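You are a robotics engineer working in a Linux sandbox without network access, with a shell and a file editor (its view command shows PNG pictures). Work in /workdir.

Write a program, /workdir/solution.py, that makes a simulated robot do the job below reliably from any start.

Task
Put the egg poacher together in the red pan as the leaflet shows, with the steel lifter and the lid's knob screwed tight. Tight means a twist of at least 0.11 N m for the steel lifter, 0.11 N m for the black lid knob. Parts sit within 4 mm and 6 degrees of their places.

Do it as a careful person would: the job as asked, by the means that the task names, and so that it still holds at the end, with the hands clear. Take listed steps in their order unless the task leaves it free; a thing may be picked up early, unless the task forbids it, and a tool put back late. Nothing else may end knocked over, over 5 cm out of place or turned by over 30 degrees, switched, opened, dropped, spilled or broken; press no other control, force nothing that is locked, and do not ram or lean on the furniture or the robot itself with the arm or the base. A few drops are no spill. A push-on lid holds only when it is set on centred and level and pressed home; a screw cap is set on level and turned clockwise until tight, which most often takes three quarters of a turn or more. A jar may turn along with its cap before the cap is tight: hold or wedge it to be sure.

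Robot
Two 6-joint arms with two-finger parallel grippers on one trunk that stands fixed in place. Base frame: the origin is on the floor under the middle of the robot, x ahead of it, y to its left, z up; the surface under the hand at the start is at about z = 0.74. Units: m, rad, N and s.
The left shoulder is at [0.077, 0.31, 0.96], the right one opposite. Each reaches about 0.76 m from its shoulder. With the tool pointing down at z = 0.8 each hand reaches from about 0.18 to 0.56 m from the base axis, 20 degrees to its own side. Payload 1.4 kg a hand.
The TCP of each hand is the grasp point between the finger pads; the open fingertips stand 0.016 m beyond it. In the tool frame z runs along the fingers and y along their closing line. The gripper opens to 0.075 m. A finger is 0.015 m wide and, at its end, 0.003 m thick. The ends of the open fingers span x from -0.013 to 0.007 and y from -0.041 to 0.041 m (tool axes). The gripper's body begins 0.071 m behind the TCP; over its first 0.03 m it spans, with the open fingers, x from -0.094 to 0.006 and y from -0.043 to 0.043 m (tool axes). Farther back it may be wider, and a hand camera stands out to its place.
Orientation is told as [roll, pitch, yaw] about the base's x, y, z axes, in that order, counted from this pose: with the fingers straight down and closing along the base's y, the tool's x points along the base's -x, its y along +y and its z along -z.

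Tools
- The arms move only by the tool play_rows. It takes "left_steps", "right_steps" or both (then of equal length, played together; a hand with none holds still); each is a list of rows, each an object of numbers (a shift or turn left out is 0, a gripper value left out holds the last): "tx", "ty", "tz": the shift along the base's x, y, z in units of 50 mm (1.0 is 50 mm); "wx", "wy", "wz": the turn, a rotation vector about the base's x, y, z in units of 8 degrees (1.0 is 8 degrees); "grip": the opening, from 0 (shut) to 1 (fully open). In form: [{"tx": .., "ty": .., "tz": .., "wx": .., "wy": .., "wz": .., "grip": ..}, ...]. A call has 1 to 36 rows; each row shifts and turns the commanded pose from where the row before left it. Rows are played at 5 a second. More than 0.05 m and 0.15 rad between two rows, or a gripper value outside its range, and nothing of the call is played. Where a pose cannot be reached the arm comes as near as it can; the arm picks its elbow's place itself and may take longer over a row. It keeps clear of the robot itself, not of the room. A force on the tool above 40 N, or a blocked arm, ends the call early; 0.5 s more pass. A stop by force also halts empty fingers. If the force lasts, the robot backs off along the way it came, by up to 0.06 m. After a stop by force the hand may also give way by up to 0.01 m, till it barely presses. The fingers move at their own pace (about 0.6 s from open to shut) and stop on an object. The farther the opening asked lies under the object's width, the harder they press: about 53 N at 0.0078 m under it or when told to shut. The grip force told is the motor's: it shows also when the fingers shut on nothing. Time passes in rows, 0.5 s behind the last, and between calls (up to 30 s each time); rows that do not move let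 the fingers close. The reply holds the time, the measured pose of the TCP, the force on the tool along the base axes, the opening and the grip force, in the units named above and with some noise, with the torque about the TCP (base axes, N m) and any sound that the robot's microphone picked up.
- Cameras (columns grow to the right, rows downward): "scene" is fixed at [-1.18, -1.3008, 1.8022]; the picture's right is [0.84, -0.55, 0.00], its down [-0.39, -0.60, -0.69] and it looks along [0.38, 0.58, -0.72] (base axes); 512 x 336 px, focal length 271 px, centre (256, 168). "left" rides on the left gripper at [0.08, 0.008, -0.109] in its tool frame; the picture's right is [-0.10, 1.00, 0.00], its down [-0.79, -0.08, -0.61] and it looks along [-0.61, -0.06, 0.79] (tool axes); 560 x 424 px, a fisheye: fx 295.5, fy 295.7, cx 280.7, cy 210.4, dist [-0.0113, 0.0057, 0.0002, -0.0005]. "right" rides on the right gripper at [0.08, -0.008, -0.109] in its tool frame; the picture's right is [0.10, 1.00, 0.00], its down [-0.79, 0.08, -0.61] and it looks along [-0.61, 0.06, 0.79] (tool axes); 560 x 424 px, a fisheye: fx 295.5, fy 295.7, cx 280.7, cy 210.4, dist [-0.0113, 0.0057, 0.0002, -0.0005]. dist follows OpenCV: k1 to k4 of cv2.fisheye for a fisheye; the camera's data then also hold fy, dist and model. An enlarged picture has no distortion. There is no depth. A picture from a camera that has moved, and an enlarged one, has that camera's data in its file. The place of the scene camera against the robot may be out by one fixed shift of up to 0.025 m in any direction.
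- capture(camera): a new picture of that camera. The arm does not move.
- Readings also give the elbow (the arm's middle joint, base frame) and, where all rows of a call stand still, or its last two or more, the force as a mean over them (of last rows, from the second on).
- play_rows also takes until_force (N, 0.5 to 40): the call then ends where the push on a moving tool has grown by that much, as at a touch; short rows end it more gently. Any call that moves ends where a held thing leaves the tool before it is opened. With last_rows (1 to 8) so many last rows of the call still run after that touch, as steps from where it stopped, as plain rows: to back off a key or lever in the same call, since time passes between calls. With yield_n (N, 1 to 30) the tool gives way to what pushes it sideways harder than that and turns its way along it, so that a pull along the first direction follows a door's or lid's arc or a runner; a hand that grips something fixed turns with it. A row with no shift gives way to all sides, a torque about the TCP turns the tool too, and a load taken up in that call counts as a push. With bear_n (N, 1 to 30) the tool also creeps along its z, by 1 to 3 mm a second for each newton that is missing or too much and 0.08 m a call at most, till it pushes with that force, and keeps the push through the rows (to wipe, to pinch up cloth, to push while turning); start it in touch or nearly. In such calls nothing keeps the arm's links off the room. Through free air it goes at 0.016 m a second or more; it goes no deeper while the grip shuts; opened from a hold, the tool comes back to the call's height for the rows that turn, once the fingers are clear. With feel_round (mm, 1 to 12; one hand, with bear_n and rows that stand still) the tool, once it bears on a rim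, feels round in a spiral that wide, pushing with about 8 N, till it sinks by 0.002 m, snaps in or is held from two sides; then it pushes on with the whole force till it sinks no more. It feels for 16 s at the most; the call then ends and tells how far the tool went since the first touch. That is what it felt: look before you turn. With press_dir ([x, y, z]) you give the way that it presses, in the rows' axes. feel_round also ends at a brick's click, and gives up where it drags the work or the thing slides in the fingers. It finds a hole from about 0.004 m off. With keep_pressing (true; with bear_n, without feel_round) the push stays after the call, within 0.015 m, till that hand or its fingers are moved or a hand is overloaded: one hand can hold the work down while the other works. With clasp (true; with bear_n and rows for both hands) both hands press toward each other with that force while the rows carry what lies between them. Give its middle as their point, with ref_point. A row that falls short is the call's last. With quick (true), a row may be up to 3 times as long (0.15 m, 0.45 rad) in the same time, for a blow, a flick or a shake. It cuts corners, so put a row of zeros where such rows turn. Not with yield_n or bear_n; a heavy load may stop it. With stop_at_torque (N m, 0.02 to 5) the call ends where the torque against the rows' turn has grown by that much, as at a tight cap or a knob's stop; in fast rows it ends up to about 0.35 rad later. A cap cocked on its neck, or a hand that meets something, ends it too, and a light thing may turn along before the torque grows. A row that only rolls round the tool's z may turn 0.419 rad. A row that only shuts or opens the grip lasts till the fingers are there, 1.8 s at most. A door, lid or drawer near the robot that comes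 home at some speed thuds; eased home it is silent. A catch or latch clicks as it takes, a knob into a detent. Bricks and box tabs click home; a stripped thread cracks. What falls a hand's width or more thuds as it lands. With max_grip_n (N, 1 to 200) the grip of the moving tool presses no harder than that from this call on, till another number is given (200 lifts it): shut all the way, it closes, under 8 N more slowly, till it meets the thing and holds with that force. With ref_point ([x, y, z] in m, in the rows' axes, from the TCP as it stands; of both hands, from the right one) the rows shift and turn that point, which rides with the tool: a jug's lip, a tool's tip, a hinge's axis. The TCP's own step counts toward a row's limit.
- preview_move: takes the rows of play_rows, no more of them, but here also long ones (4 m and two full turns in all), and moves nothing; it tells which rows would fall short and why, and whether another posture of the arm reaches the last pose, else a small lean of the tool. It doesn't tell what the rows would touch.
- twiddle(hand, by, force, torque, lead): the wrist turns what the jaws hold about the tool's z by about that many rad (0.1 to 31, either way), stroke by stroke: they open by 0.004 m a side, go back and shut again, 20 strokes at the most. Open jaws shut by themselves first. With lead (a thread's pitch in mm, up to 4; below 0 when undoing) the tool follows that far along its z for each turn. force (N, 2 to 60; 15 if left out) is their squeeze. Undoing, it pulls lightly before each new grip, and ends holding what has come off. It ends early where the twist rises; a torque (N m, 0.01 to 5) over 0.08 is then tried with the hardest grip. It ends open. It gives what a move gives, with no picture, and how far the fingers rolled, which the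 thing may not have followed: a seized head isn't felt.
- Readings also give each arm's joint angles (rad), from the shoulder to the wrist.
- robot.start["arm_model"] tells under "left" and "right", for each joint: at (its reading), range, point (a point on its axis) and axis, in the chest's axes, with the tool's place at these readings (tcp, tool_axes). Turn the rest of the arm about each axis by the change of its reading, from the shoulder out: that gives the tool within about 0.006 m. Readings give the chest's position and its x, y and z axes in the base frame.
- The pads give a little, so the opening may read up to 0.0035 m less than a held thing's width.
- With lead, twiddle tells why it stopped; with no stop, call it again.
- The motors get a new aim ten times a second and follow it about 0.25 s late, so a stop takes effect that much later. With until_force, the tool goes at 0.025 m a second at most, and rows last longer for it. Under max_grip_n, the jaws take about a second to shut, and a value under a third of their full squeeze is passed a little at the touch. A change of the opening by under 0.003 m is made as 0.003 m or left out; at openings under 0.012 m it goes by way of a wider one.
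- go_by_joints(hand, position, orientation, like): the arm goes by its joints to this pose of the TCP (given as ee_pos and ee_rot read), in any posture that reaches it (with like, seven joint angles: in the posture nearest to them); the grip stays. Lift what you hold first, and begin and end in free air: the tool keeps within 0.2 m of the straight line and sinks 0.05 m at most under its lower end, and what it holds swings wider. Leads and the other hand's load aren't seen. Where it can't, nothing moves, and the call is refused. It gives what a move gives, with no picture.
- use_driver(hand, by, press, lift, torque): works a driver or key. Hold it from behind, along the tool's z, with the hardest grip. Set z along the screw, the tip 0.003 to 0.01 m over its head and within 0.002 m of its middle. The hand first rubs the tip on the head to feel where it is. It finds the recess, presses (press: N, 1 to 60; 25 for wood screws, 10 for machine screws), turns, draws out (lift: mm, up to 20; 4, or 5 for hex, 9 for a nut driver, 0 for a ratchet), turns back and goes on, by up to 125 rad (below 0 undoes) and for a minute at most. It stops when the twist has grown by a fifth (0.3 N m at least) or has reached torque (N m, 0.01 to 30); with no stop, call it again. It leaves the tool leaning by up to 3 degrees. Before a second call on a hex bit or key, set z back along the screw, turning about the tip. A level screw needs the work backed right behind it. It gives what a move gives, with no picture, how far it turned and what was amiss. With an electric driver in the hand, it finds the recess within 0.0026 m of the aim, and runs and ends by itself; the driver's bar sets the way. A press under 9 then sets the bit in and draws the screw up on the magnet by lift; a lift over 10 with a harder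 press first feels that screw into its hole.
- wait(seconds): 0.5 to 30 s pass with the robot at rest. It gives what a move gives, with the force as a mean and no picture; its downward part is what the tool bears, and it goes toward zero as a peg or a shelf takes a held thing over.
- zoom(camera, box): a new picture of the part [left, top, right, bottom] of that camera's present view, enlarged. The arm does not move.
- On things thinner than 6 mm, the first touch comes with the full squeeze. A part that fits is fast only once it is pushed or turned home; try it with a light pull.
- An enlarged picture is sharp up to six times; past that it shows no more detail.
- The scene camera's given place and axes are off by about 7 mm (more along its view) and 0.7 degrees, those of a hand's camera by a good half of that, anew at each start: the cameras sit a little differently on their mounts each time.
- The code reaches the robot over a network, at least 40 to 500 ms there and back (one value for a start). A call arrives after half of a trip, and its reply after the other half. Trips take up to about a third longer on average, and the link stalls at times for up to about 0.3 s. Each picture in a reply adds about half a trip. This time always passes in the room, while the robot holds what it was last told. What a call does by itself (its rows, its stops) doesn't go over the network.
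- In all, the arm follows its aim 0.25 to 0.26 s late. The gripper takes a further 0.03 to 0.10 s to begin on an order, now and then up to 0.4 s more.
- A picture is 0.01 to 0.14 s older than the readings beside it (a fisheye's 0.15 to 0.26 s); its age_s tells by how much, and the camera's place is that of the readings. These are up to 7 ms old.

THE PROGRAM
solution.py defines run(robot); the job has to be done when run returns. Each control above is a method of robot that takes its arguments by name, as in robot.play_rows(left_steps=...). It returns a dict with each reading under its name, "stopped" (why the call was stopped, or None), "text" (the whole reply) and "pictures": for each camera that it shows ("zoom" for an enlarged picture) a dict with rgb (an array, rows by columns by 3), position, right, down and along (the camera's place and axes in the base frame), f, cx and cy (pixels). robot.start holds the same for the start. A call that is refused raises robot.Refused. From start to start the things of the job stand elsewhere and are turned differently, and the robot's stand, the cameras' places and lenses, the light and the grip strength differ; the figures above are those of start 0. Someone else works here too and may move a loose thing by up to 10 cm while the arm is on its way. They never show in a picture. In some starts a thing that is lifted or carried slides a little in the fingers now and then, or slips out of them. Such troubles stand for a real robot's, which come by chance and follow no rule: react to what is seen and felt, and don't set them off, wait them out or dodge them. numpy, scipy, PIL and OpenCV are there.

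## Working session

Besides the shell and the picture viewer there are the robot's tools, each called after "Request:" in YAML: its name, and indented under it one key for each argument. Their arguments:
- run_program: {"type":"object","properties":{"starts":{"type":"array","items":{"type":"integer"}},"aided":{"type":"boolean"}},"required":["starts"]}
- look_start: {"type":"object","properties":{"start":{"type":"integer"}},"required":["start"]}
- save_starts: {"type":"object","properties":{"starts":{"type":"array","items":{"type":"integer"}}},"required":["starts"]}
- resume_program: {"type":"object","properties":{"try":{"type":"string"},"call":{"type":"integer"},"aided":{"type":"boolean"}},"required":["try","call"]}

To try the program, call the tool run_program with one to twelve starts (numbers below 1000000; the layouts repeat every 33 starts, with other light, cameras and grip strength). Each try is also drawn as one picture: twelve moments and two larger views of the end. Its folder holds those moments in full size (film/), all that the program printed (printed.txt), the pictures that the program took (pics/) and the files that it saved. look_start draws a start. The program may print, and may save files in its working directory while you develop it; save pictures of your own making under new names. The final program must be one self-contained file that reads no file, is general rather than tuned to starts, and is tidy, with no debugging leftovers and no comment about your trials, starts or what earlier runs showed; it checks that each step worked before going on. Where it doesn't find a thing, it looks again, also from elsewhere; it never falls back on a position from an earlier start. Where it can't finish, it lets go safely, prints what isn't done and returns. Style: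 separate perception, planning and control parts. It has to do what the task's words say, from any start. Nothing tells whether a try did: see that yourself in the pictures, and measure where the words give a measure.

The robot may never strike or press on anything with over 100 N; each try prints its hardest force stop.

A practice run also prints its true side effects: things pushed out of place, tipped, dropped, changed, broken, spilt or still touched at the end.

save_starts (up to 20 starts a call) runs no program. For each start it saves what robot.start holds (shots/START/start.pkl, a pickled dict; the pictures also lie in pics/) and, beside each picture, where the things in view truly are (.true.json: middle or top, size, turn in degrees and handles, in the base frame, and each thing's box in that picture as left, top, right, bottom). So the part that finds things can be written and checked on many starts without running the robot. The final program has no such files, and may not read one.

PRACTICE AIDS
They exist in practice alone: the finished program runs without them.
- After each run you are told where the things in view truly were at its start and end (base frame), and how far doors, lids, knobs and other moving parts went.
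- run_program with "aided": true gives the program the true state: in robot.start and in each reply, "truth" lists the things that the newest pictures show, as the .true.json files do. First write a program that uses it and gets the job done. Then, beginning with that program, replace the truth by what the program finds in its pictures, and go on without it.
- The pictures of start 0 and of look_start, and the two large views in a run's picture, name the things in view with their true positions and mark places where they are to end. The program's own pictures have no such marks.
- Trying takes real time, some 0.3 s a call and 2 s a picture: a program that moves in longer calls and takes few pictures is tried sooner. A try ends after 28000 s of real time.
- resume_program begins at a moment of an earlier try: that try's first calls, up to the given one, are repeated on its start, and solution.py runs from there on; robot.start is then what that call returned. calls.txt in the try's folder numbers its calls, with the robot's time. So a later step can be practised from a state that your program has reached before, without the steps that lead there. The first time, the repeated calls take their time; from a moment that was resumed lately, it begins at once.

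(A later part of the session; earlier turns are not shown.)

```bash
cd /workdir; ls; cat src/a_geometry.py src/b_parts.py src/c_view.py
```

```text
ba.py
ba2.py
cal0.pkl
cal1.pkl
cal2.pkl
dev.py
fit.py
fit2.py
kin.py
kin0.py
lib.py
m.py
mont.py
pics
ref.pkl
runs
shots
solution.py
src
start0
t1.py
t2.py
t3.py
t4.py
t5.py
tab.py
v
"""Assembles the egg poacher: plate, lifter, four cups, lid and knob, in the leaflet's order.

The file has four parts: geometry (arms and parts), perception, planning and control,
followed by the job that ties them together. Lengths are in metres and angles in radians,
unless a name or a comment says otherwise. A pose is a 4 x 4 matrix in the base frame.
"""
import itertools
from dataclasses import dataclass, replace

import cv2
import numpy as np
from scipy import ndimage, sparse
from scipy.spatial.transform import Rotation

# ======================================================================================
# Geometry
# ======================================================================================

MM = 1e-3
DEG = np.pi / 180
UP = np.array([0.0, 0.0, 1.0])
SIDES = ("left", "right")
TABLE_Z = 0.74


def rot_x(a):
    c, s = np.cos(a), np.sin(a)
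    return np.array([[1, 0, 0], [0, c, -s], [0, s, c]])


def rot_y(a):
    c, s = np.cos(a), np.sin(a)
    return np.array([[c, 0, s], [0, 1, 0], [-s, 0, c]])


def rot_z(a):
    c, s = np.cos(a), np.sin(a)
    return np.array([[c, -s, 0], [s, c, 0], [0, 0, 1]])


def rot_exp(vector):
    return cv2.Rodrigues(np.asarray(vector, float))[0]


def rot_log(matrix):
    return Rotation.from_matrix(matrix).as_rotvec()


def frame(rotation=np.eye(3), position=(0, 0, 0)):
    pose = np.eye(4)
    pose[:3, :3], pose[:3, 3] = rotation, position
    return pose


def inverse(pose):
    return frame(pose[:3, :3].T, -pose[:3, :3].T @ pose[:3, 3])


def transform(pose, points):
    return np.asarray(points) @ pose[:3, :3].T + pose[:3, 3]


def shifted(pose, shift):
    return frame(pose[:3, :3], pose[:3, 3] + shift)


def nudged(pose, step):
    """The pose shifted by step[:3] and turned about its own origin by step[3:]."""
    return frame(rot_exp(step[3:]) @ pose[:3, :3], pose[:3, 3] + step[:3])


def difference(pose, reference):
    """The step that takes the reference to the pose."""
    return np.r_[pose[:3, 3] - reference[:3, 3], rot_log(pose[:3, :3] @ reference[:3, :3].T)]


def turned(pose, angle, centre, axis=UP):
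    """The pose turned about an axis through the centre."""
    rotation = rot_exp(angle * axis)
    return frame(rotation, centre - rotation @ centre) @ pose


def unit(vectors):
    return vectors / (np.linalg.norm(vectors, axis=-1, keepdims=True) + 1e-12)


def wrap(angle, period=2 * np.pi):
    return (angle + period / 2) % period - period / 2


def heading(vector):
    return np.arctan2(vector[1], vector[0])


def tilt(pose):
    return np.arccos(np.clip(pose[2, 2], -1, 1))


def apart(a, b):
    """The level distance between two poses."""
    return np.linalg.norm(a[:2, 3] - b[:2, 3])


# ---- The arms ------------------------------------------------------------------------

TOOL_DOWN = np.diag([-1.0, 1.0, -1.0])
ARM_BASE = {"left": np.array([0.06, 0.3, 0.96]), "right": np.array([0.06, -0.3, 0.96])}
SHOULDER, UPPER_ARM, FOREARM, WRIST = 0.02, 0.264, np.array([-0.06, 0, 0.245]), 0.074
TCP_FROM_WRIST = np.array([0.044, 0, 0.1664])
JOINT_LOW = np.array([-2.583, -1.535, 0.45, -1.535, -1.535, -2.059])
JOINT_HIGH = np.array([2.583, 2.059, 3.054, 1.535, 1.535, 2.059])
FULL_OPENING = 0.075


def tool_pose(position, yaw=0.0, pitch=0.0):
    """The hand pointing down, leant by pitch so that the fingers point toward the yaw."""
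    return frame(rot_z(yaw) @ rot_y(-pitch) @ TOOL_DOWN, position)


def link_poses(side, q):
    steps = (frame(rot_z(q[0]), ARM_BASE[side]), frame(rot_y(q[1]), (SHOULDER, 0, 0)),
             frame(rot_y(q[2]), (0, 0, UPPER_ARM)), frame(rot_y(q[3]), FOREARM),
             frame(rot_x(q[4]), (0, 0, WRIST)), frame(rot_z(q[5])), frame(position=TCP_FROM_WRIST))
    return list(itertools.accumulate(steps, np.matmul))


def forward(side, q):
    return link_poses(side, q)[-1]


def joints_for(side, pose):
    """The elbow-up joint angles of a tool pose, or None where the arm is too short."""
    rotation = pose[:3, :3]
    wrist = pose[:3, 3] - rotation @ TCP_FROM_WRIST - ARM_BASE[side]
    swing = heading(wrist)
    local = rot_z(-swing) @ rotation
    lean = -np.arcsin(np.clip(local[1, 2], -1, 1))
    pitch = np.arctan2(local[0, 2], local[2, 2]) % (2 * np.pi)
    roll = heading((rot_x(-lean) @ rot_y(-pitch) @ local)[:, 0])
    out = np.hypot(wrist[0], wrist[1]) - SHOULDER - WRIST * np.sin(pitch)
    rise = wrist[2] - WRIST * np.cos(pitch)
    length = np.hypot(FOREARM[0], FOREARM[2])
    cosine = (out ** 2 + rise ** 2 - UPPER_ARM ** 2 - length ** 2) / (2 * UPPER_ARM * length)
    if abs(cosine) > 1:
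        return None
    bend = np.arccos(cosine)
    shoulder = np.arctan2(out, rise) - np.arctan2(length * np.sin(bend), UPPER_ARM + length * cosine)
    elbow = bend + np.arctan2(-FOREARM[0], FOREARM[2])
    return np.array([swing, shoulder, elbow, pitch - shoulder - elbow, lean, roll])


class ArmModel:
    """Relates one arm's readings to where its hand and its camera truly are.

    The errors are six joint offsets, a step of the camera on its mount, and the rise, roll
    and pitch of the arm's base.
    """

    USUAL = np.array([0, 0.7, 0, 0, 0, 0, 0, 0, 0, 0, 0, 0, 0, 0, -0.7]) * DEG
    SPREAD = np.r_[np.array([2, 0.6, 0.7, 2, 2, 2]) * DEG, [5 * MM] * 3, [0.4 * DEG] * 3,
                   1 * MM, 0.15 * DEG, 0.3 * DEG]
    SAG = 0.018  # how far the wrist droops under the hand held level

    def __init__(self, side, mount, errors=USUAL):
        self.side, self.given_mount, self.errors = side, mount, errors
        self.mount = nudged(mount, errors[6:12])
        base = frame(position=ARM_BASE[side])
        self.base = nudged(base, np.r_[0, 0, errors[12:], 0]) @ inverse(base)

    def _bias(self, q):
        return self.errors[:6] + [0, 0, 0, self.SAG * np.sin(q[1:4].sum()), 0, 0]

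    def tool(self, q):
        """The true tool pose at the read joint angles q."""
        return self.base @ forward(self.side, q + self._bias(q))

    def joints(self, pose, margin=0.02):
        """The read joint angles that put the tool at a true pose, or None if out of reach."""
        q = joints_for(self.side, inverse(self.base) @ pose)
        if q is None:
            return None
        q = q - self._bias(q - self.errors[:6])
        return q if np.all(q > JOINT_LOW + margin) and np.all(q < JOINT_HIGH - margin) else None


# ---- The hand ------------------------------------------------------------------------

# A finger's sections along the tool's z, in mm: z, its two edges in x, and its thickness.
FINGER = np.array([(16, 7.7, -7.3, 1.8), (-9, 7.7, -24, 6), (-40, 7.7, -46, 18),
                   (-55, 7.7, -92, 25), (-71, 7.7, -94, 25)])


def box_corners(xs, ys, zs):
    return np.array(list(itertools.product(xs, ys, zs)), float)


def hand_hulls(opening):
    """Convex bodies that cover what the hand's own camera sees of it, in the tool frame."""
    hulls = [box_corners((-94, -40, 9), (-45, 0, 45), (-64, -100)) * MM,
             box_corners((-72, -40, -12), (-32, 0, 32), (-90, -170)) * MM]
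    for sign, k in itertools.product((1, -1), range(len(FINGER) - 1)):
        corners = [box_corners((near, far), (0, thick), (z,)) for z, near, far, thick in FINGER[k:k + 2]]
        hulls.append((np.vstack(corners) * MM + [0, opening / 2, 0]) * [1, sign, 1])
    return hulls


# ======================================================================================
# Perception
# ======================================================================================

def sample(image, uv):
    """Bilinear samples of an image at an array of pixel positions."""
    flat = np.asarray(uv, np.float32).reshape(-1, 2)
    padded = np.zeros((-(-len(flat) // 1024) * 1024, 2), np.float32)
    padded[:len(flat)] = flat
    values = cv2.remap(image, padded.reshape(-1, 1024, 2), None, cv2.INTER_LINEAR)
    return values.reshape(len(padded), -1)[:len(flat)].reshape(np.shape(uv)[:-1] + image.shape[2:])


def blur(image, sigma):
    return cv2.GaussianBlur(image, (0, 0), sigma)


def given_pose(picture):
    u, _, v = np.linalg.svd(np.array([picture["right"], picture["down"], picture["along"]]).T)
    return frame(u @ v, picture["position"])


class View:
    """A hand camera's picture, with the true pose of the camera and what the hand hides."""

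    def __init__(self, picture, model, opening):
        self.picture, self.side, self.opening = picture, model.side, opening
        self.rgb = picture["rgb"].astype(np.float32)
        self.f = picture["f"]
        self.focal = np.array([picture["f"], picture.get("fy", picture["f"])])
        self.centre = np.array([picture["cx"], picture["cy"]])
        self.lens = picture["dist"] if picture.get("model") == "fisheye" else None
        read_tool = given_pose(picture) @ inverse(model.given_mount)
        self.q = joints_for(self.side, read_tool)
        self.place(model)

    def place(self, model, pose=None):
        self.pose = model.tool(self.q) @ model.mount if pose is None else pose
        self.tool = self.pose @ inverse(model.mount)
        self.eye = self.pose[:3, 3]
        self.free = self._free_mask()

    def _bend(self, angle):
        return 1 + np.polyval(np.r_[self.lens[::-1], 0], angle ** 2)

    def project(self, points, pose=None):
        pose = self.pose if pose is None else pose
        local = (points - pose[:3, 3]) @ pose[:3, :3]
        if self.lens is None:
            scale = 1 / np.maximum(local[..., 2], 1e-4)
        else:
            radius = np.hypot(local[..., 0], local[..., 1]) + 1e-12
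            angle = np.arctan2(radius, local[..., 2])
            scale = angle * self._bend(angle) / radius
        return self.centre + self.focal * local[..., :2] * scale[..., None]

    def local_rays(self, uv):
        xy = (uv - self.centre) / self.focal
        if self.lens is None:
            return unit(np.concatenate([xy, np.ones_like(xy[..., :1])], -1))
        bent = angle = np.linalg.norm(xy, axis=-1, keepdims=True)
        for _ in range(4):
            angle = bent / self._bend(angle)
        return np.concatenate([unit(xy) * np.sin(angle), np.cos(angle)], -1)

    def on_level(self, uv, z):
        """Where the rays through these pixels meet the level z."""
        rays = self.local_rays(np.asarray(uv, float)) @ self.pose[:3, :3].T
        return self.eye + rays * (z - self.eye[2]) / np.minimum(rays[..., 2:], -1e-3)

    def edge_pixels(self, points, tangents, pose=None):
        """Where an outline's points fall in the picture, and its normals there."""
        uv = self.project(points, pose)
        along = unit(self.project(points + 1e-4 * tangents, pose) - uv)
        return uv, along[..., ::-1] * [-1, 1]

    def hide(self, mask, points):
        """Clears the picture of a convex body in a mask."""
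        hull = cv2.convexHull(np.int32(np.clip(self.project(points), -3000, 3000)))
        cv2.fillConvexPoly(mask, hull, 0)

    def _free_mask(self):
        mask = np.ones(self.rgb.shape[:2], np.uint8)
        for hull in hand_hulls(self.opening):
            self.hide(mask, transform(self.tool, hull))
        if self.lens is not None:
            rows, columns = np.indices(mask.shape)
            mask[np.hypot(columns - self.centre[0], rows - self.centre[1]) > 1.04 * self.f] = 0
        size = 2 * int(max(2, self.f / 250)) + 1
        return cv2.erode(mask, np.ones((size, size)), borderValue=0).astype(np.float32)

    def sees(self, points):
        return sample(self.free, self.project(points)) > 0.99


def level_grid(z, step, x_range=(0.12, 0.86), y_range=(-0.66, 0.8)):
    """The points of a map of the table, with x along its rows and y along its columns."""
    x, y = np.meshgrid(np.arange(*x_range, step), np.arange(*y_range, step), indexing="ij")
    return np.stack([x, y, np.full_like(x, z)], -1)


def top_view(view, grid, farthest=0.6):
    """The picture laid onto a level grid, and where it is valid."""
    uv = view.project(grid)
    near = np.linalg.norm(grid - view.eye, axis=-1) < farthest
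    return sample(view.rgb, uv), (sample(view.free, uv) > 0.99) & near


def strongest_edges(profile, offsets):
    """The offset and height of the peak in each row of edge strengths."""
    best = np.clip(profile.argmax(1), 1, len(offsets) - 2)
    before, peak, after = (profile[np.arange(len(best)), best + k] for k in (-1, 0, 1))
    fraction = 0.5 * (after - before) / np.maximum(2 * peak - before - after, 1e-9)
    return offsets[best] + np.clip(fraction, -1, 1) * (offsets[1] - offsets[0]), peak


def jacobian(function, x, step=1e-5):
    value = function(x)
    return np.stack([(function(x + step * e) - value) / step for e in np.eye(len(x))], -1)


# ---- Calibration: the readings are some degrees off, anew at each start ---------------

def finger_edges(views, model):
    """Finds the open fingers' outline in the mean of one camera's pictures.

    Returns the outline's points in the tool frame, their pixels and the normals there.
    """
    half = 500 * views[0].opening
    lines = (((-8.7, 0, 14), (-35.05, 0, -25)), ((7.7, 5.3, -6), (7.7, 1.73, 14)),
             ((7.7, 17.8, -40), (7.7, 6.16, -12)))
    points, tangents = [], []
    for sign, (a, b) in itertools.product((1, -1), lines):
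        a, b = ((np.array(p) + [0, half, 0]) * [1, sign, 1] * MM for p in (a, b))
        points += list(np.linspace(a, b, 14)[1:-1])
        tangents += [unit(b - a) * sign] * 12
    points, tangents, view = np.array(points), np.array(tangents), views[0]
    grey = np.mean([v.rgb for v in views], axis=(0, 3))
    soft = blur(np.log(grey + 10), 1.5)
    _, normals = view.edge_pixels(points, tangents, model.mount)
    shifts = np.array(list(itertools.product(np.arange(-16, 16.1) * MM, repeat=3)))
    uv = view.project(points - shifts[:, None], model.mount)
    contrast = sample(soft, uv + 2 * normals) - sample(soft, uv - 2 * normals)
    uv = uv[np.clip(contrast, -0.3, 0.3).mean(1).argmax()]
    offsets = np.arange(-4, 4.1, 0.5)
    line = uv[:, None] + offsets[:, None] * normals[:, None]
    sharp = blur(grey, 0.8)
    rise = sample(sharp, line + normals[:, None]) - sample(sharp, line - normals[:, None])
    return points, uv + strongest_edges(rise, offsets)[0][:, None] * normals, normals


def grain_features(view):
    """SIFT features of the table's wood grain: their places, descriptors and rays."""
    step = 1.25 * MM
    x, y = view.eye[:2]
    grid = level_grid(TABLE_Z, step, (0.14, 0.9), (y - 0.45, y + 0.45))
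    image, valid = top_view(view, grid, 0.55)
    red, green, blue = np.moveaxis(blur(image, 1.5) + 1, -1, 0)
    valid &= (red > 1.08 * green) & (red < 1.6 * green) & (green > 1.1 * blue) & (green < 1.8 * blue)
    mask = cv2.erode(valid.astype(np.uint8), np.ones((7, 7)))
    grey, weight = image.mean(-1), mask.astype(np.float32)
    grain = blur(grey, 0.7) * (blur(weight, 8) + 1e-6) / (blur(grey * weight, 8) + 1e-3) - 1
    grain = np.clip(128 + 700 * grain * weight, 0, 255).astype(np.uint8)
    sift = cv2.SIFT_create(1500, contrastThreshold=0.01)
    found = {k.pt: k for k in sift.detect(grain, cv2.erode(mask, np.ones((5, 5))))}
    keys, descriptors = sift.compute(grain, [cv2.KeyPoint(*k.pt, k.size, 0) for k in found.values()])
    places = grid[0, 0] + np.array([(k.pt[1], k.pt[0], 0) for k in keys]).reshape(-1, 3) * step
    return places[:, :2], descriptors, view.local_rays(view.project(places))


def grain_matches(views):
    """Spots of the table seen in two pictures: the pictures' numbers and the two rays."""
    features, numbers, rays = [grain_features(v) for v in views], [], []
    for i, j in itertools.combinations(range(len(views)), 2):
        (xy_i, sift_i, rays_i), (xy_j, sift_j, rays_j) = features[i], features[j]
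        if min(len(xy_i), len(xy_j)) < 20:
            continue
        pairs = np.array([(a.queryIdx, a.trainIdx) for a, b in cv2.BFMatcher().knnMatch(sift_i, sift_j, 2)
                          if a.distance < 0.8 * b.distance], int).reshape(-1, 2)
        pairs = pairs[np.linalg.norm(xy_i[pairs[:, 0]] - xy_j[pairs[:, 1]], axis=1) < 0.12]
        if len(pairs) < 12:
            continue
        _, agree = cv2.findHomography(xy_i[pairs[:, 0]], xy_j[pairs[:, 1]], cv2.RANSAC, 1.5 * MM)
        pairs = pairs[agree[:, 0] > 0]
        if len(pairs) >= 12:
            for a, b in pairs[::1 + len(pairs) // 80]:
                numbers.append((i, j))
                rays.append((rays_i[a], rays_j[b]))
    return np.array(numbers, int).reshape(-1, 2), np.array(rays).reshape(-1, 2, 3)


def calibrate(views, models):
    """Fits each arm's joint offsets and camera mount, and each picture's pose.

    The wood grain has to agree between all pictures, and the fingers have to lie where the
    camera sees them. Returns the new arm models and the median misfit on the table.
    """
    numbers, rays = grain_matches(views)
    fingers = {s: finger_edges([v for v in views if v.side == s], models[s]) for s in SIDES}
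    play = np.repeat([0.6 * MM, 0.1 * DEG], 3)
    poses = np.array([v.pose for v in views])
    errors, count = np.array([models[s].errors for s in SIDES]), len(views)
    size = 6 * count + errors.size

    def spots(step):
        moved = np.array([nudged(p, step) for p in poses])[numbers]
        world = np.einsum("nkij,nkj->nki", moved[..., :3, :3], rays)
        return moved[..., :2, 3] + world[..., :2] * (TABLE_Z - moved[..., 2:3, 3]) / world[..., 2:]

    def arm_misfit(side, error):
        model = ArmModel(side, models[side].given_mount, error)
        own = [(v, p) for v, p in zip(views, poses) if v.side == side]
        points, uv, normals = fingers[side]
        outline = ((own[0][0].project(points, model.mount) - uv) * normals).sum(1)
        return np.r_[np.concatenate([difference(p, model.tool(v.q) @ model.mount) / play for v, p in own]),
                     (error - model.USUAL) / model.SPREAD, outline / 0.3]

    for tolerance in np.geomspace(40 * MM, 0.8 * MM, 14).tolist() + [0.8 * MM] * 4:
        gaps = -np.diff(spots(np.zeros(6)), axis=1)[:, 0]
        weight = 1 / (1.5 * MM) / np.sqrt(1 + (gaps ** 2).sum(1) / tolerance ** 2)
        slopes = jacobian(spots, np.zeros(6)) * np.array([1, -1])[:, None, None] * weight[:, None, None, None]
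        rows = np.broadcast_to(2 * np.arange(len(gaps))[:, None, None, None] + np.arange(2)[:, None], slopes.shape)
        columns = np.broadcast_to(6 * numbers[:, :, None, None] + np.arange(6), slopes.shape)
        table = sparse.csr_matrix((slopes.ravel(), (rows.ravel(), columns.ravel())), (gaps.size, size))
        normal, pull = (table.T @ table).toarray(), table.T @ (gaps * weight[:, None]).ravel()
        for k, side in enumerate(SIDES):
            misfit = arm_misfit(side, errors[k])
            block = np.zeros((len(misfit), size))
            block[:, 6 * count + 15 * k:][:, :15] = jacobian(lambda e: arm_misfit(side, e), errors[k])
            for row, i in enumerate(i for i, v in enumerate(views) if v.side == side):
                block[6 * row:6 * row + 6, 6 * i:6 * i + 6] = np.diag(1 / play)
            trust, edge = np.ones(len(misfit)), slice(-len(fingers[side][0]), None)
            trust[edge] /= 1 + (misfit[edge] * 0.5 * MM / tolerance) ** 2
            normal, pull = normal + block.T * trust @ block, pull + block.T * trust @ misfit
        step = -np.linalg.solve(normal, pull)
        poses = np.array([nudged(p, s) for p, s in zip(poses, step[:6 * count].reshape(-1, 6))])
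        errors = errors + step[6 * count:].reshape(2, -1)
    fitted = {s: ArmModel(s, models[s].given_mount, e) for s, e in zip(SIDES, errors)}
    for view, pose in zip(views, poses):
        view.place(fitted[view.side], pose)
    return fitted, np.median(np.linalg.norm(gaps, axis=1)) if len(gaps) > 200 else np.inf
```

```bash
cd /workdir; cat lib.py dev.py m.py t3.py; cat solution.py | head -80; ls runs
```

```text
import glob,pickle,time,sys
exec(compile(''.join(open(f).read() for f in sorted(glob.glob('/workdir/src/*.py'))),'src','exec'))
np.set_printoptions(precision=2,suppress=True,linewidth=170)
def read(r,h): return frame(Rotation.from_euler('xyz',r[h+'_ee_rot']).as_matrix()@TOOL_DOWN,r[h+'_ee_pos'])
MOUNT={h:frame(rot_z(s*np.radians(5.6))@Rotation.from_matrix(np.array([[0,1,0],[-0.7907,0,-0.6122],[-0.6122,0,0.7907]]).T).as_matrix(),(0.0801,s*0.0078,-0.1093)) for h,s in (('left',1),('right',-1))}
import pickle,builtins
_f=open("log.txt","w")
def print(*a): builtins.print(*a,file=_f,flush=True)
LOG=[]
def save(): pickle.dump(LOG,open('log.pkl','wb'))
def project(pic,P):
    d=np.atleast_2d(P)-pic['position']
    x,y,z=d@pic['right'],d@pic['down'],d@pic['along']
    if pic.get('model')=='fisheye':
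        r=np.hypot(x,y);t=np.arctan2(r,z);k=pic['dist']
        td=t*(1+k[0]*t**2+k[1]*t**4+k[2]*t**6+k[3]*t**8)
        return np.stack([pic['cx']+pic['f']*td*x/r,pic['cy']+pic['fy']*td*y/r],1)
    return np.stack([pic['cx']+pic['f']*x/z,pic['cy']+pic['f']*y/z],1)
def row(A,B):
    return dict(zip(['tx','ty','tz','wx','wy','wz'],map(float,np.r_[(B[:3,3]-A[:3,3])/0.05,logr(B[:3,:3]@A[:3,:3].T)/np.radians(8)])))
class A:
    def __init__(s,robot,h):
        s.r=robot;s.h=h; s.cmd=read(robot.start,h); s.last=robot.start
    def play(s,rows,**k):
        s.last=r=s.r.play_rows(**{s.h+'_steps':rows},**k)
        short=[l for l in r['text'].split('\n') if 'reach' in l]
        if short or r['stopped']: print('!!',r['stopped'],short); s.cmd=read(r,s.h)
        return r
    def go(s,M,grip=None,step=0.04,still=2,**k):
        q0=ik(s.h,s.cmd);q1=ik(s.h,M)
        if not ok(q1): print('unreachable',M[:3,3],q1); return None
        for n in range(1,100):
            P=[s.cmd]+[fk(s.h,q0+(q1-q0)*(i+1)/n) for i in range(n)]
            rows=[row(a,b) for a,b in zip(P,P[1:])]
            if all(np.hypot.reduce([r['tx'],r['ty'],r['tz']])*0.05<step and np.hypot.reduce([r['wx'],r['wy'],r['wz']])*8<7.5 for r in rows): break
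        if grip is not None: rows[0]['grip']=grip
        s.cmd=M.copy()
        r=s.play(rows+[{}]*still,**k); s.show(M); return r
    def show(s,M):
        N=read(s.last,s.h)
        print(s.h,'t',s.last['time'],M[:3,3].round(3),'err',((N[:3,3]-M[:3,3])*1000).round(1),np.degrees(logr(N[:3,:3]@M[:3,:3].T)).round(1),'F',s.last.get(s.h+'_mean force',s.last[s.h+'_ft_force']),s.last[s.h+'_moment'],s.last[s.h+'_grip_width'],s.last[s.h+'_grip_force'])
    def line(s,M,grip=None,step=0.02,still=1,**k):
        d=np.linalg.norm(M[:3,3]-s.cmd[:3,3]);w=np.linalg.norm(logr(M[:3,:3]@s.cmd[:3,:3].T))
        n=int(max(1,np.ceil(d/step),np.ceil(w/0.12)))
        rw={a:b/n for a,b in row(s.cmd,M).items()}
        if grip is not None: rw['grip']=grip
        s.cmd=M.copy()
        r=s.play([rw]*n+[{}]*still,**k); s.show(M); return r
    def grip(s,g,**k):
        r=s.play([{'grip':g},{}],**k); s.show(s.cmd); return r
    def log(s,pic,tag,r):
        LOG.append(dict(h=s.h,tag=tag,pic=pic,q=canon(s.h,s.last[s.h+'_joint angles']),M=read(s.last,s.h),w=s.last[s.h+'_grip_width'],truth=r.get('truth')))
    def cap(s,tag=''):
        r=s.r.capture(camera=s.h); s.pic=r['pictures'][s.h]; s.log(s.pic,tag,r); return s.pic
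    def zoombox(s,box,tag=''):
        r=s.r.zoom(camera=s.h,box=box); s.log(r['pictures']['zoom'],tag,r); return r['pictures']['zoom']
    def zoom(s,P,rad,tag=''):
        u,v=project(s.pic,P)[0]; h=rad/np.linalg.norm(np.array(P)-s.pic['position'])*295
        return s.zoombox([int(max(0,u-h)),int(max(0,v-h)),int(min(560,u+h)),int(min(424,v+h))],tag)
D=np.radians
def truth(robot):
    t=robot.start['truth']; t=t['things'] if isinstance(t,dict) else t
    o={}
    for x in t: o.setdefault(x['name'],[]).append(x)
    return o
import sys,cv2,numpy as np,glob
# m.py out cols size rot files...
out,cols,size,rot=sys.argv[1],int(sys.argv[2]),int(sys.argv[3]),int(sys.argv[4])
ims=[]
for f in sys.argv[5:]:
    im=cv2.imread(f)
    if rot: im=im[::-1,::-1]
    s=size/max(im.shape[:2]); im=cv2.resize(im,None,fx=s,fy=s,interpolation=cv2.INTER_AREA if s<1 else cv2.INTER_CUBIC)
    cv2.putText(im,f.split('/')[-1][:-4],(3,14),0,0.5,(0,255,255),1)
    ims.append(im)
H=max(i.shape[0] for i in ims)
ims=[cv2.copyMakeBorder(i,0,H-i.shape[0],0,size-i.shape[1],0) for i in ims]
while len(ims)%cols: ims.append(ims[0]*0)
cv2.imwrite(out,np.vstack([np.hstack(ims[i:i+cols]) for i in range(0,len(ims),cols)]))
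from lib import *
for s in range(3):
  L=pickle.load(open(f'runs/006_start{s}/log.pkl','rb'))
  for sub in (range(21),[0,2,3,4,6,10,14,15,17]):
    models={h:ArmModel(h,MOUNT[h]) for h in SIDES}
    V=[View(e['pic'],models[e['h']],e['w']) for i,e in enumerate(L) if i%21 in sub]
    t=time.time();m,fit=calibrate(V,models);print(s,len(V),'time',time.time()-t,'fit',fit*1000)
    if len(V)>20: ref=V;pickle.dump({h:m[h].errors for h in m},open(f'cal{s}.pkl','wb'))
    for h in SIDES:
        e=m[h].errors;d=np.array([difference(v.tool,m[h].tool(v.q)) for v in ref if v.side==h])
        print('  ',e[:6]/DEG,e[6:9]/MM,e[9:]/np.array([DEG,DEG,DEG,MM,DEG,DEG]),'mean',d.mean(0)/np.repeat([MM,DEG],3),'std',d.std(0)/np.repeat([MM,DEG],3))
o=[v.rgb*(0.4+0.6*v.free[...,None]) for v in (V[1],V[12])]
cv2.imwrite('v/a.png',np.uint8(np.hstack(o))[...,::-1])
import numpy as np
from scipy.spatial.transform import Rotation as Rot
UP=np.array([0,0,1.])
TOOL0=np.diag([-1.,1,-1])
def rotv(v): return Rot.from_rotvec(v).as_matrix()
def logr(R): return Rot.from_matrix(R).as_rotvec()
def Rz(a): c,s=np.cos(a),np.sin(a); return np.array([[c,-s,0],[s,c,0],[0,0,1.]])
def Ry(a): c,s=np.cos(a),np.sin(a); return np.array([[c,0,s],[0,1,0],[-s,0,c]])
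def Rx(a): c,s=np.cos(a),np.sin(a); return np.array([[1,0,0],[0,c,-s],[0,s,c]])
def T(R=np.eye(3),p=(0,0,0)):
    M=np.eye(4);M[:3,:3]=R;M[:3,3]=p;return M
def tool(p,yaw=0,pitch=0):
    return T(Rz(yaw)@Ry(-pitch)@TOOL0,p)
# canonical joints: pan, shoulder, elbow, wrist pitch, wrist side, roll
LO=np.array([-2.583,-1.535,0.035,-1.535,-1.535,-2.059]);HI=np.array([2.583,2.059,3.054,1.535,1.535,2.059])
def base(h): return np.array([0.06,0.3 if h=='left' else -0.3,0.96])
def canon(h,q):
    q=np.delete(np.array(q,float),2); q[4]-=np.pi/2
    if h=='left': q*=[-1,1,1,1,-1,-1]
    return q
def frames(h,q):
    F=[T(Rz(q[0]),base(h))]
    F.append(F[-1]@T(Ry(q[1]),(0.02,0,0)))
    F.append(F[-1]@T(Ry(q[2]),(0,0,0.264)))
    F.append(F[-1]@T(Ry(q[3]),(-0.06,0,0.245)))
    F.append(F[-1]@T(Rx(q[4]),(0,0,0.074)))
    F.append(F[-1]@T(Rz(q[5])))
    F.append(F[-1]@T(p=(0.044,0,0.1664)))
    return F
def fk(h,q): return frames(h,q)[-1]
LF=np.hypot(0.06,0.245);AF=np.arctan2(0.06,0.245)
def ik(h,M):
    R=M[:3,:3];W=M[:3,3]-R@[0.044,0,0.1664]-base(h)
    q1=np.arctan2(W[1],W[0]);Q=Rz(-q1)@R;z=Q[:,2]
    q5=-np.arcsin(np.clip(z[1],-1,1));s=np.arctan2(z[0],z[2])%(2*np.pi)
    X=Rx(-q5)@Ry(-s)@Q;q6=np.arctan2(X[1,0],X[0,0])
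    r=np.hypot(W[0],W[1])-0.02-0.074*np.sin(s);hh=W[2]-0.074*np.cos(s)
    c=(r*r+hh*hh-0.264**2-LF**2)/(2*0.264*LF)
    if abs(c)>1: return None
    e=np.arccos(c);q2=np.arctan2(r,hh)-np.arctan2(LF*np.sin(e),0.264+LF*np.cos(e));q3=e+AF
    return np.array([q1,q2,q3,s-q2-q3,q5,q6])
def ok(q,m=0.03): return q is not None and np.all(q>LO+m) and np.all(q<HI-m) and q[2]>AF+0.2
def read(r,h): return T(Rot.from_euler('xyz',r[h+'_ee_rot']).as_matrix()@TOOL0,r[h+'_ee_pos'])
import pickle,builtins
_f=open("log.txt","w")
def print(*a): builtins.print(*a,file=_f,flush=True)
LOG=[]
def save(): pickle.dump(LOG,open('log.pkl','wb'))
def project(pic,P):
    d=np.atleast_2d(P)-pic['position']
    x,y,z=d@pic['right'],d@pic['down'],d@pic['along']
    if pic.get('model')=='fisheye':
        r=np.hypot(x,y);t=np.arctan2(r,z);k=pic['dist']
        td=t*(1+k[0]*t**2+k[1]*t**4+k[2]*t**6+k[3]*t**8)
        return np.stack([pic['cx']+pic['f']*td*x/r,pic['cy']+pic['fy']*td*y/r],1)
    return np.stack([pic['cx']+pic['f']*x/z,pic['cy']+pic['f']*y/z],1)
def row(A,B):
    return dict(zip(['tx','ty','tz','wx','wy','wz'],map(float,np.r_[(B[:3,3]-A[:3,3])/0.05,logr(B[:3,:3]@A[:3,:3].T)/np.radians(8)])))
class A:
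    def __init__(s,robot,h):
        s.r=robot;s.h=h; s.cmd=read(robot.start,h); s.last=robot.start
    def play(s,rows,**k):
        s.last=r=s.r.play_rows(**{s.h+'_steps':rows},**k)
        short=[l for l in r['text'].split('\n') if 'reach' in l]
        if short or r['stopped']: print('!!',r['stopped'],short); s.cmd=read(r,s.h)
        return r
    def go(s,M,grip=None,step=0.04,still=2,**k):
        q0=ik(s.h,s.cmd);q1=ik(s.h,M)
        if not ok(q1): print('unreachable',M[:3,3],q1); return None
        for n in range(1,100):
            P=[s.cmd]+[fk(s.h,q0+(q1-q0)*(i+1)/n) for i in range(n)]
            rows=[row(a,b) for a,b in zip(P,P[1:])]
            if all(np.hypot.reduce([r['tx'],r['ty'],r['tz']])*0.05<step and np.hypot.reduce([r['wx'],r['wy'],r['wz']])*8<7.5 for r in rows): break
        if grip is not None: rows[0]['grip']=grip
        s.cmd=M.copy()
        r=s.play(rows+[{}]*still,**k); s.show(M); return r
    def show(s,M):
        N=read(s.last,s.h)
        print(s.h,'t',s.last['time'],M[:3,3].round(3),'err',((N[:3,3]-M[:3,3])*1000).round(1),np.degrees(logr(N[:3,:3]@M[:3,:3].T)).round(1),'F',s.last.get(s.h+'_mean force',s.last[s.h+'_ft_force']),s.last[s.h+'_moment'],s.last[s.h+'_grip_width'],s.last[s.h+'_grip_force'])
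    def line(s,M,grip=None,step=0.02,still=1,**k):
003_start0
004_start0
005_start14
006_start0
006_start1
006_start2
007_start0
```

View /workdir/start0/pics/000_scene.png

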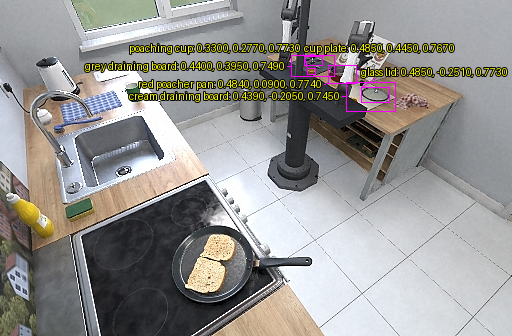

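```bash
cd /workdir; ls runs/004_start0/pics runs/007_start0/pics runs/007_start0 | head -150; cat shots/0/pics/*scene*.true.json | head -80; sed -n 80,200p solution.py
```

```text
runs/004_start0/pics:
000_left.json
000_left.png
000_right.json
000_right.png
000_scene.json
000_scene.png
002_right.json
002_right.png
003_zoom.json
003_zoom.png
004_zoom.json
004_zoom.png
005_zoom.json
005_zoom.png
006_zoom.json
006_zoom.png
007_zoom.json
007_zoom.png
008_zoom.json
008_zoom.png
009_zoom.json
009_zoom.png
011_right.json
011_right.png
012_zoom.json
012_zoom.png
015_right.json
015_right.png
016_zoom.json
016_zoom.png
018_right.json
018_right.png
019_zoom.json
019_zoom.png
020_zoom.json
020_zoom.png
023_right.json
023_right.png
024_zoom.json
024_zoom.png
026_left.json
026_left.png
027_zoom.json
027_zoom.png
028_zoom.json
028_zoom.png
031_left.json
031_left.png
032_zoom.json
032_zoom.png
034_left.json
034_left.png
035_zoom.json
035_zoom.png
038_left.json
038_left.png
039_zoom.json
039_zoom.png
041_left.json
041_left.png
042_zoom.json
042_zoom.png

runs/007_start0:
calls.txt
film
film.png
log.pkl
log.txt
pics
printed.txt
solution.py

runs/007_start0/pics:
000_left.json
000_left.png
000_right.json
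000_right.png
000_scene.json
000_scene.png
006_right.json
006_right.png
007_zoom.json
007_zoom.png
008_zoom.json
008_zoom.png
011_right.json
011_right.png
012_zoom.json
012_zoom.png
013_zoom.json
013_zoom.png
016_right.json
016_right.png
017_zoom.json
017_zoom.png
018_zoom.json
018_zoom.png
020_right.json
020_right.png
021_zoom.json
021_zoom.png
022_zoom.json
022_zoom.png
025_right.json
025_right.png
026_zoom.json
026_zoom.png
027_left.json
027_left.png
028_zoom.json
028_zoom.png
030_right.json
030_right.png
031_zoom.json
031_zoom.png
034_left.json
034_left.png
035_zoom.json
035_zoom.png
{"time_s": 0.0, "things": [{"name": "red poacher pan", "centre": [0.484, 0.09, 0.774], "size": [0.192, 0.26, 0.068], "yaw": -90.0, "tilt": 0, "foot_top_z": [0.74, 0.808], "box": [328, 65, 356, 83]}, {"name": "cup plate", "centre": [0.485, 0.445, 0.767], "size": [0.177, 0.177, 0.016], "yaw": -88.0, "tilt": 0, "foot_top_z": [0.759, 0.775], "box": [304, 56, 322, 65]}, {"name": "poaching cup", "centre": [0.33, 0.277, 0.773], "size": [0.065, 0.065, 0.046], "yaw": 139.0, "tilt": 0, "foot_top_z": [0.75, 0.796], "box": [307, 68, 315, 74]}, {"name": "poaching cup", "centre": [0.282, 0.173, 0.763], "size": [0.065, 0.065, 0.046], "yaw": 163.0, "tilt": 0, "foot_top_z": [0.74, 0.786]}, {"name": "poaching cup", "centre": [0.267, -0.24, 0.767], "size": [0.065, 0.065, 0.046], "yaw": 77.0, "tilt": 17, "foot_top_z": [0.734, 0.801]}, {"name": "poaching cup", "centre": [0.26, -0.07, 0.763], "size": [0.065, 0.065, 0.046], "yaw": 46.0, "tilt": 0, "foot_top_z": [0.74, 0.786]}, {"name": "glass lid", "centre": [0.485, -0.251, 0.773], "size": [0.194, 0.194, 0.046], "yaw": -90.0, "tilt": 0, "foot_top_z": [0.75, 0.796], "box": [361, 87, 389, 102]}, {"name": "steel lifter", "centre": [0.433, 0.306, 0.762], "size": [0.024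, 0.024, 0.034], "yaw": 102.0, "tilt": 91, "foot_top_z": [0.75, 0.774]}, {"name": "black lid knob", "centre": [0.514, -0.095, 0.767], "size": [0.04, 0.04, 0.034], "yaw": 46.0, "tilt": 0, "foot_top_z": [0.75, 0.784]}, {"name": "cream draining board", "centre": [0.439, -0.205, 0.745], "size": [0.3, 0.3, 0.01], "yaw": -90.0, "tilt": 0, "foot_top_z": [0.74, 0.75], "box": [346, 82, 395, 111]}, {"name": "grey draining board", "centre": [0.44, 0.395, 0.749], "size": [0.3, 0.3, 0.019], "yaw": -88.0, "tilt": 0, "foot_top_z": [0.74, 0.759], "box": [291, 55, 334, 76]}]}    def line(s,M,grip=None,step=0.02,still=1,**k):
        d=np.linalg.norm(M[:3,3]-s.cmd[:3,3]);w=np.linalg.norm(logr(M[:3,:3]@s.cmd[:3,:3].T))
        n=int(max(1,np.ceil(d/step),np.ceil(w/0.12)))
        rw={a:b/n for a,b in row(s.cmd,M).items()}
        if grip is not None: rw['grip']=grip
        s.cmd=M.copy()
        r=s.play([rw]*n+[{}]*still,**k); s.show(M); return r
    def grip(s,g,**k):
        r=s.play([{'grip':g},{}],**k); s.show(s.cmd); return r
    def log(s,pic,tag,r):
        LOG.append(dict(h=s.h,tag=tag,pic=pic,q=canon(s.h,s.last[s.h+'_joint angles']),M=read(s.last,s.h),w=s.last[s.h+'_grip_width'],truth=r.get('truth')))
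    def cap(s,tag=''):
        r=s.r.capture(camera=s.h); s.pic=r['pictures'][s.h]; s.log(s.pic,tag,r); return s.pic
    def zoombox(s,box,tag=''):
        r=s.r.zoom(camera=s.h,box=box); s.log(r['pictures']['zoom'],tag,r); return r['pictures']['zoom']
    def zoom(s,P,rad,tag=''):
        u,v=project(s.pic,P)[0]; h=rad/np.linalg.norm(np.array(P)-s.pic['position'])*295
        return s.zoombox([int(max(0,u-h)),int(max(0,v-h)),int(min(560,u+h)),int(min(424,v+h))],tag)
D=np.radians
def truth(robot):
    t=robot.start['truth']; t=t['things'] if isinstance(t,dict) else t
    o={}
    for x in t: o.setdefault(x['name'],[]).append(x)
    return o
def run(robot):
    L=A(robot,'left');R=A(robot,'right')
    L.go(tool((0.36,0.3,0.98),0,D(10)))
    R.go(tool((0.36,-0.3,0.98),0,D(10)))
    R.go(tool((0.36,-0.13,1.04),D(90),D(70)))
    for yaw in (0,-90,60,-45):
        L.go(tool((0.36,0.12,0.90),D(yaw),0))
        R.cap('g%d'%yaw); R.zoom((0.36,0.12,0.97),0.13,'g%d'%yaw); R.zoom((0.36,0.12,0.91),0.055,'g%d'%yaw)
    L.go(tool((0.36,0.12,0.90),0,0),grip=0)
    R.cap('c'); R.zoom((0.36,0.12,0.91),0.055,'c'); L.cap('c'); L.zoombox([230,120,330,220],'c')
    L.go(tool((0.36,0.12,0.90),D(-90),0),grip=0)
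    R.cap('c'); R.zoom((0.36,0.12,0.91),0.055,'c')
    L.grip(1); L.cap('c');L.zoombox([170,120,390,220],'c')
    save()
```

```bash
cd /workdir; python3 m.py v/a.png 4 400 1 runs/004_start0/pics/*zoom.png; ls runs/004_start0/pics/*zoom.png | wc -l
```

```text
18
```

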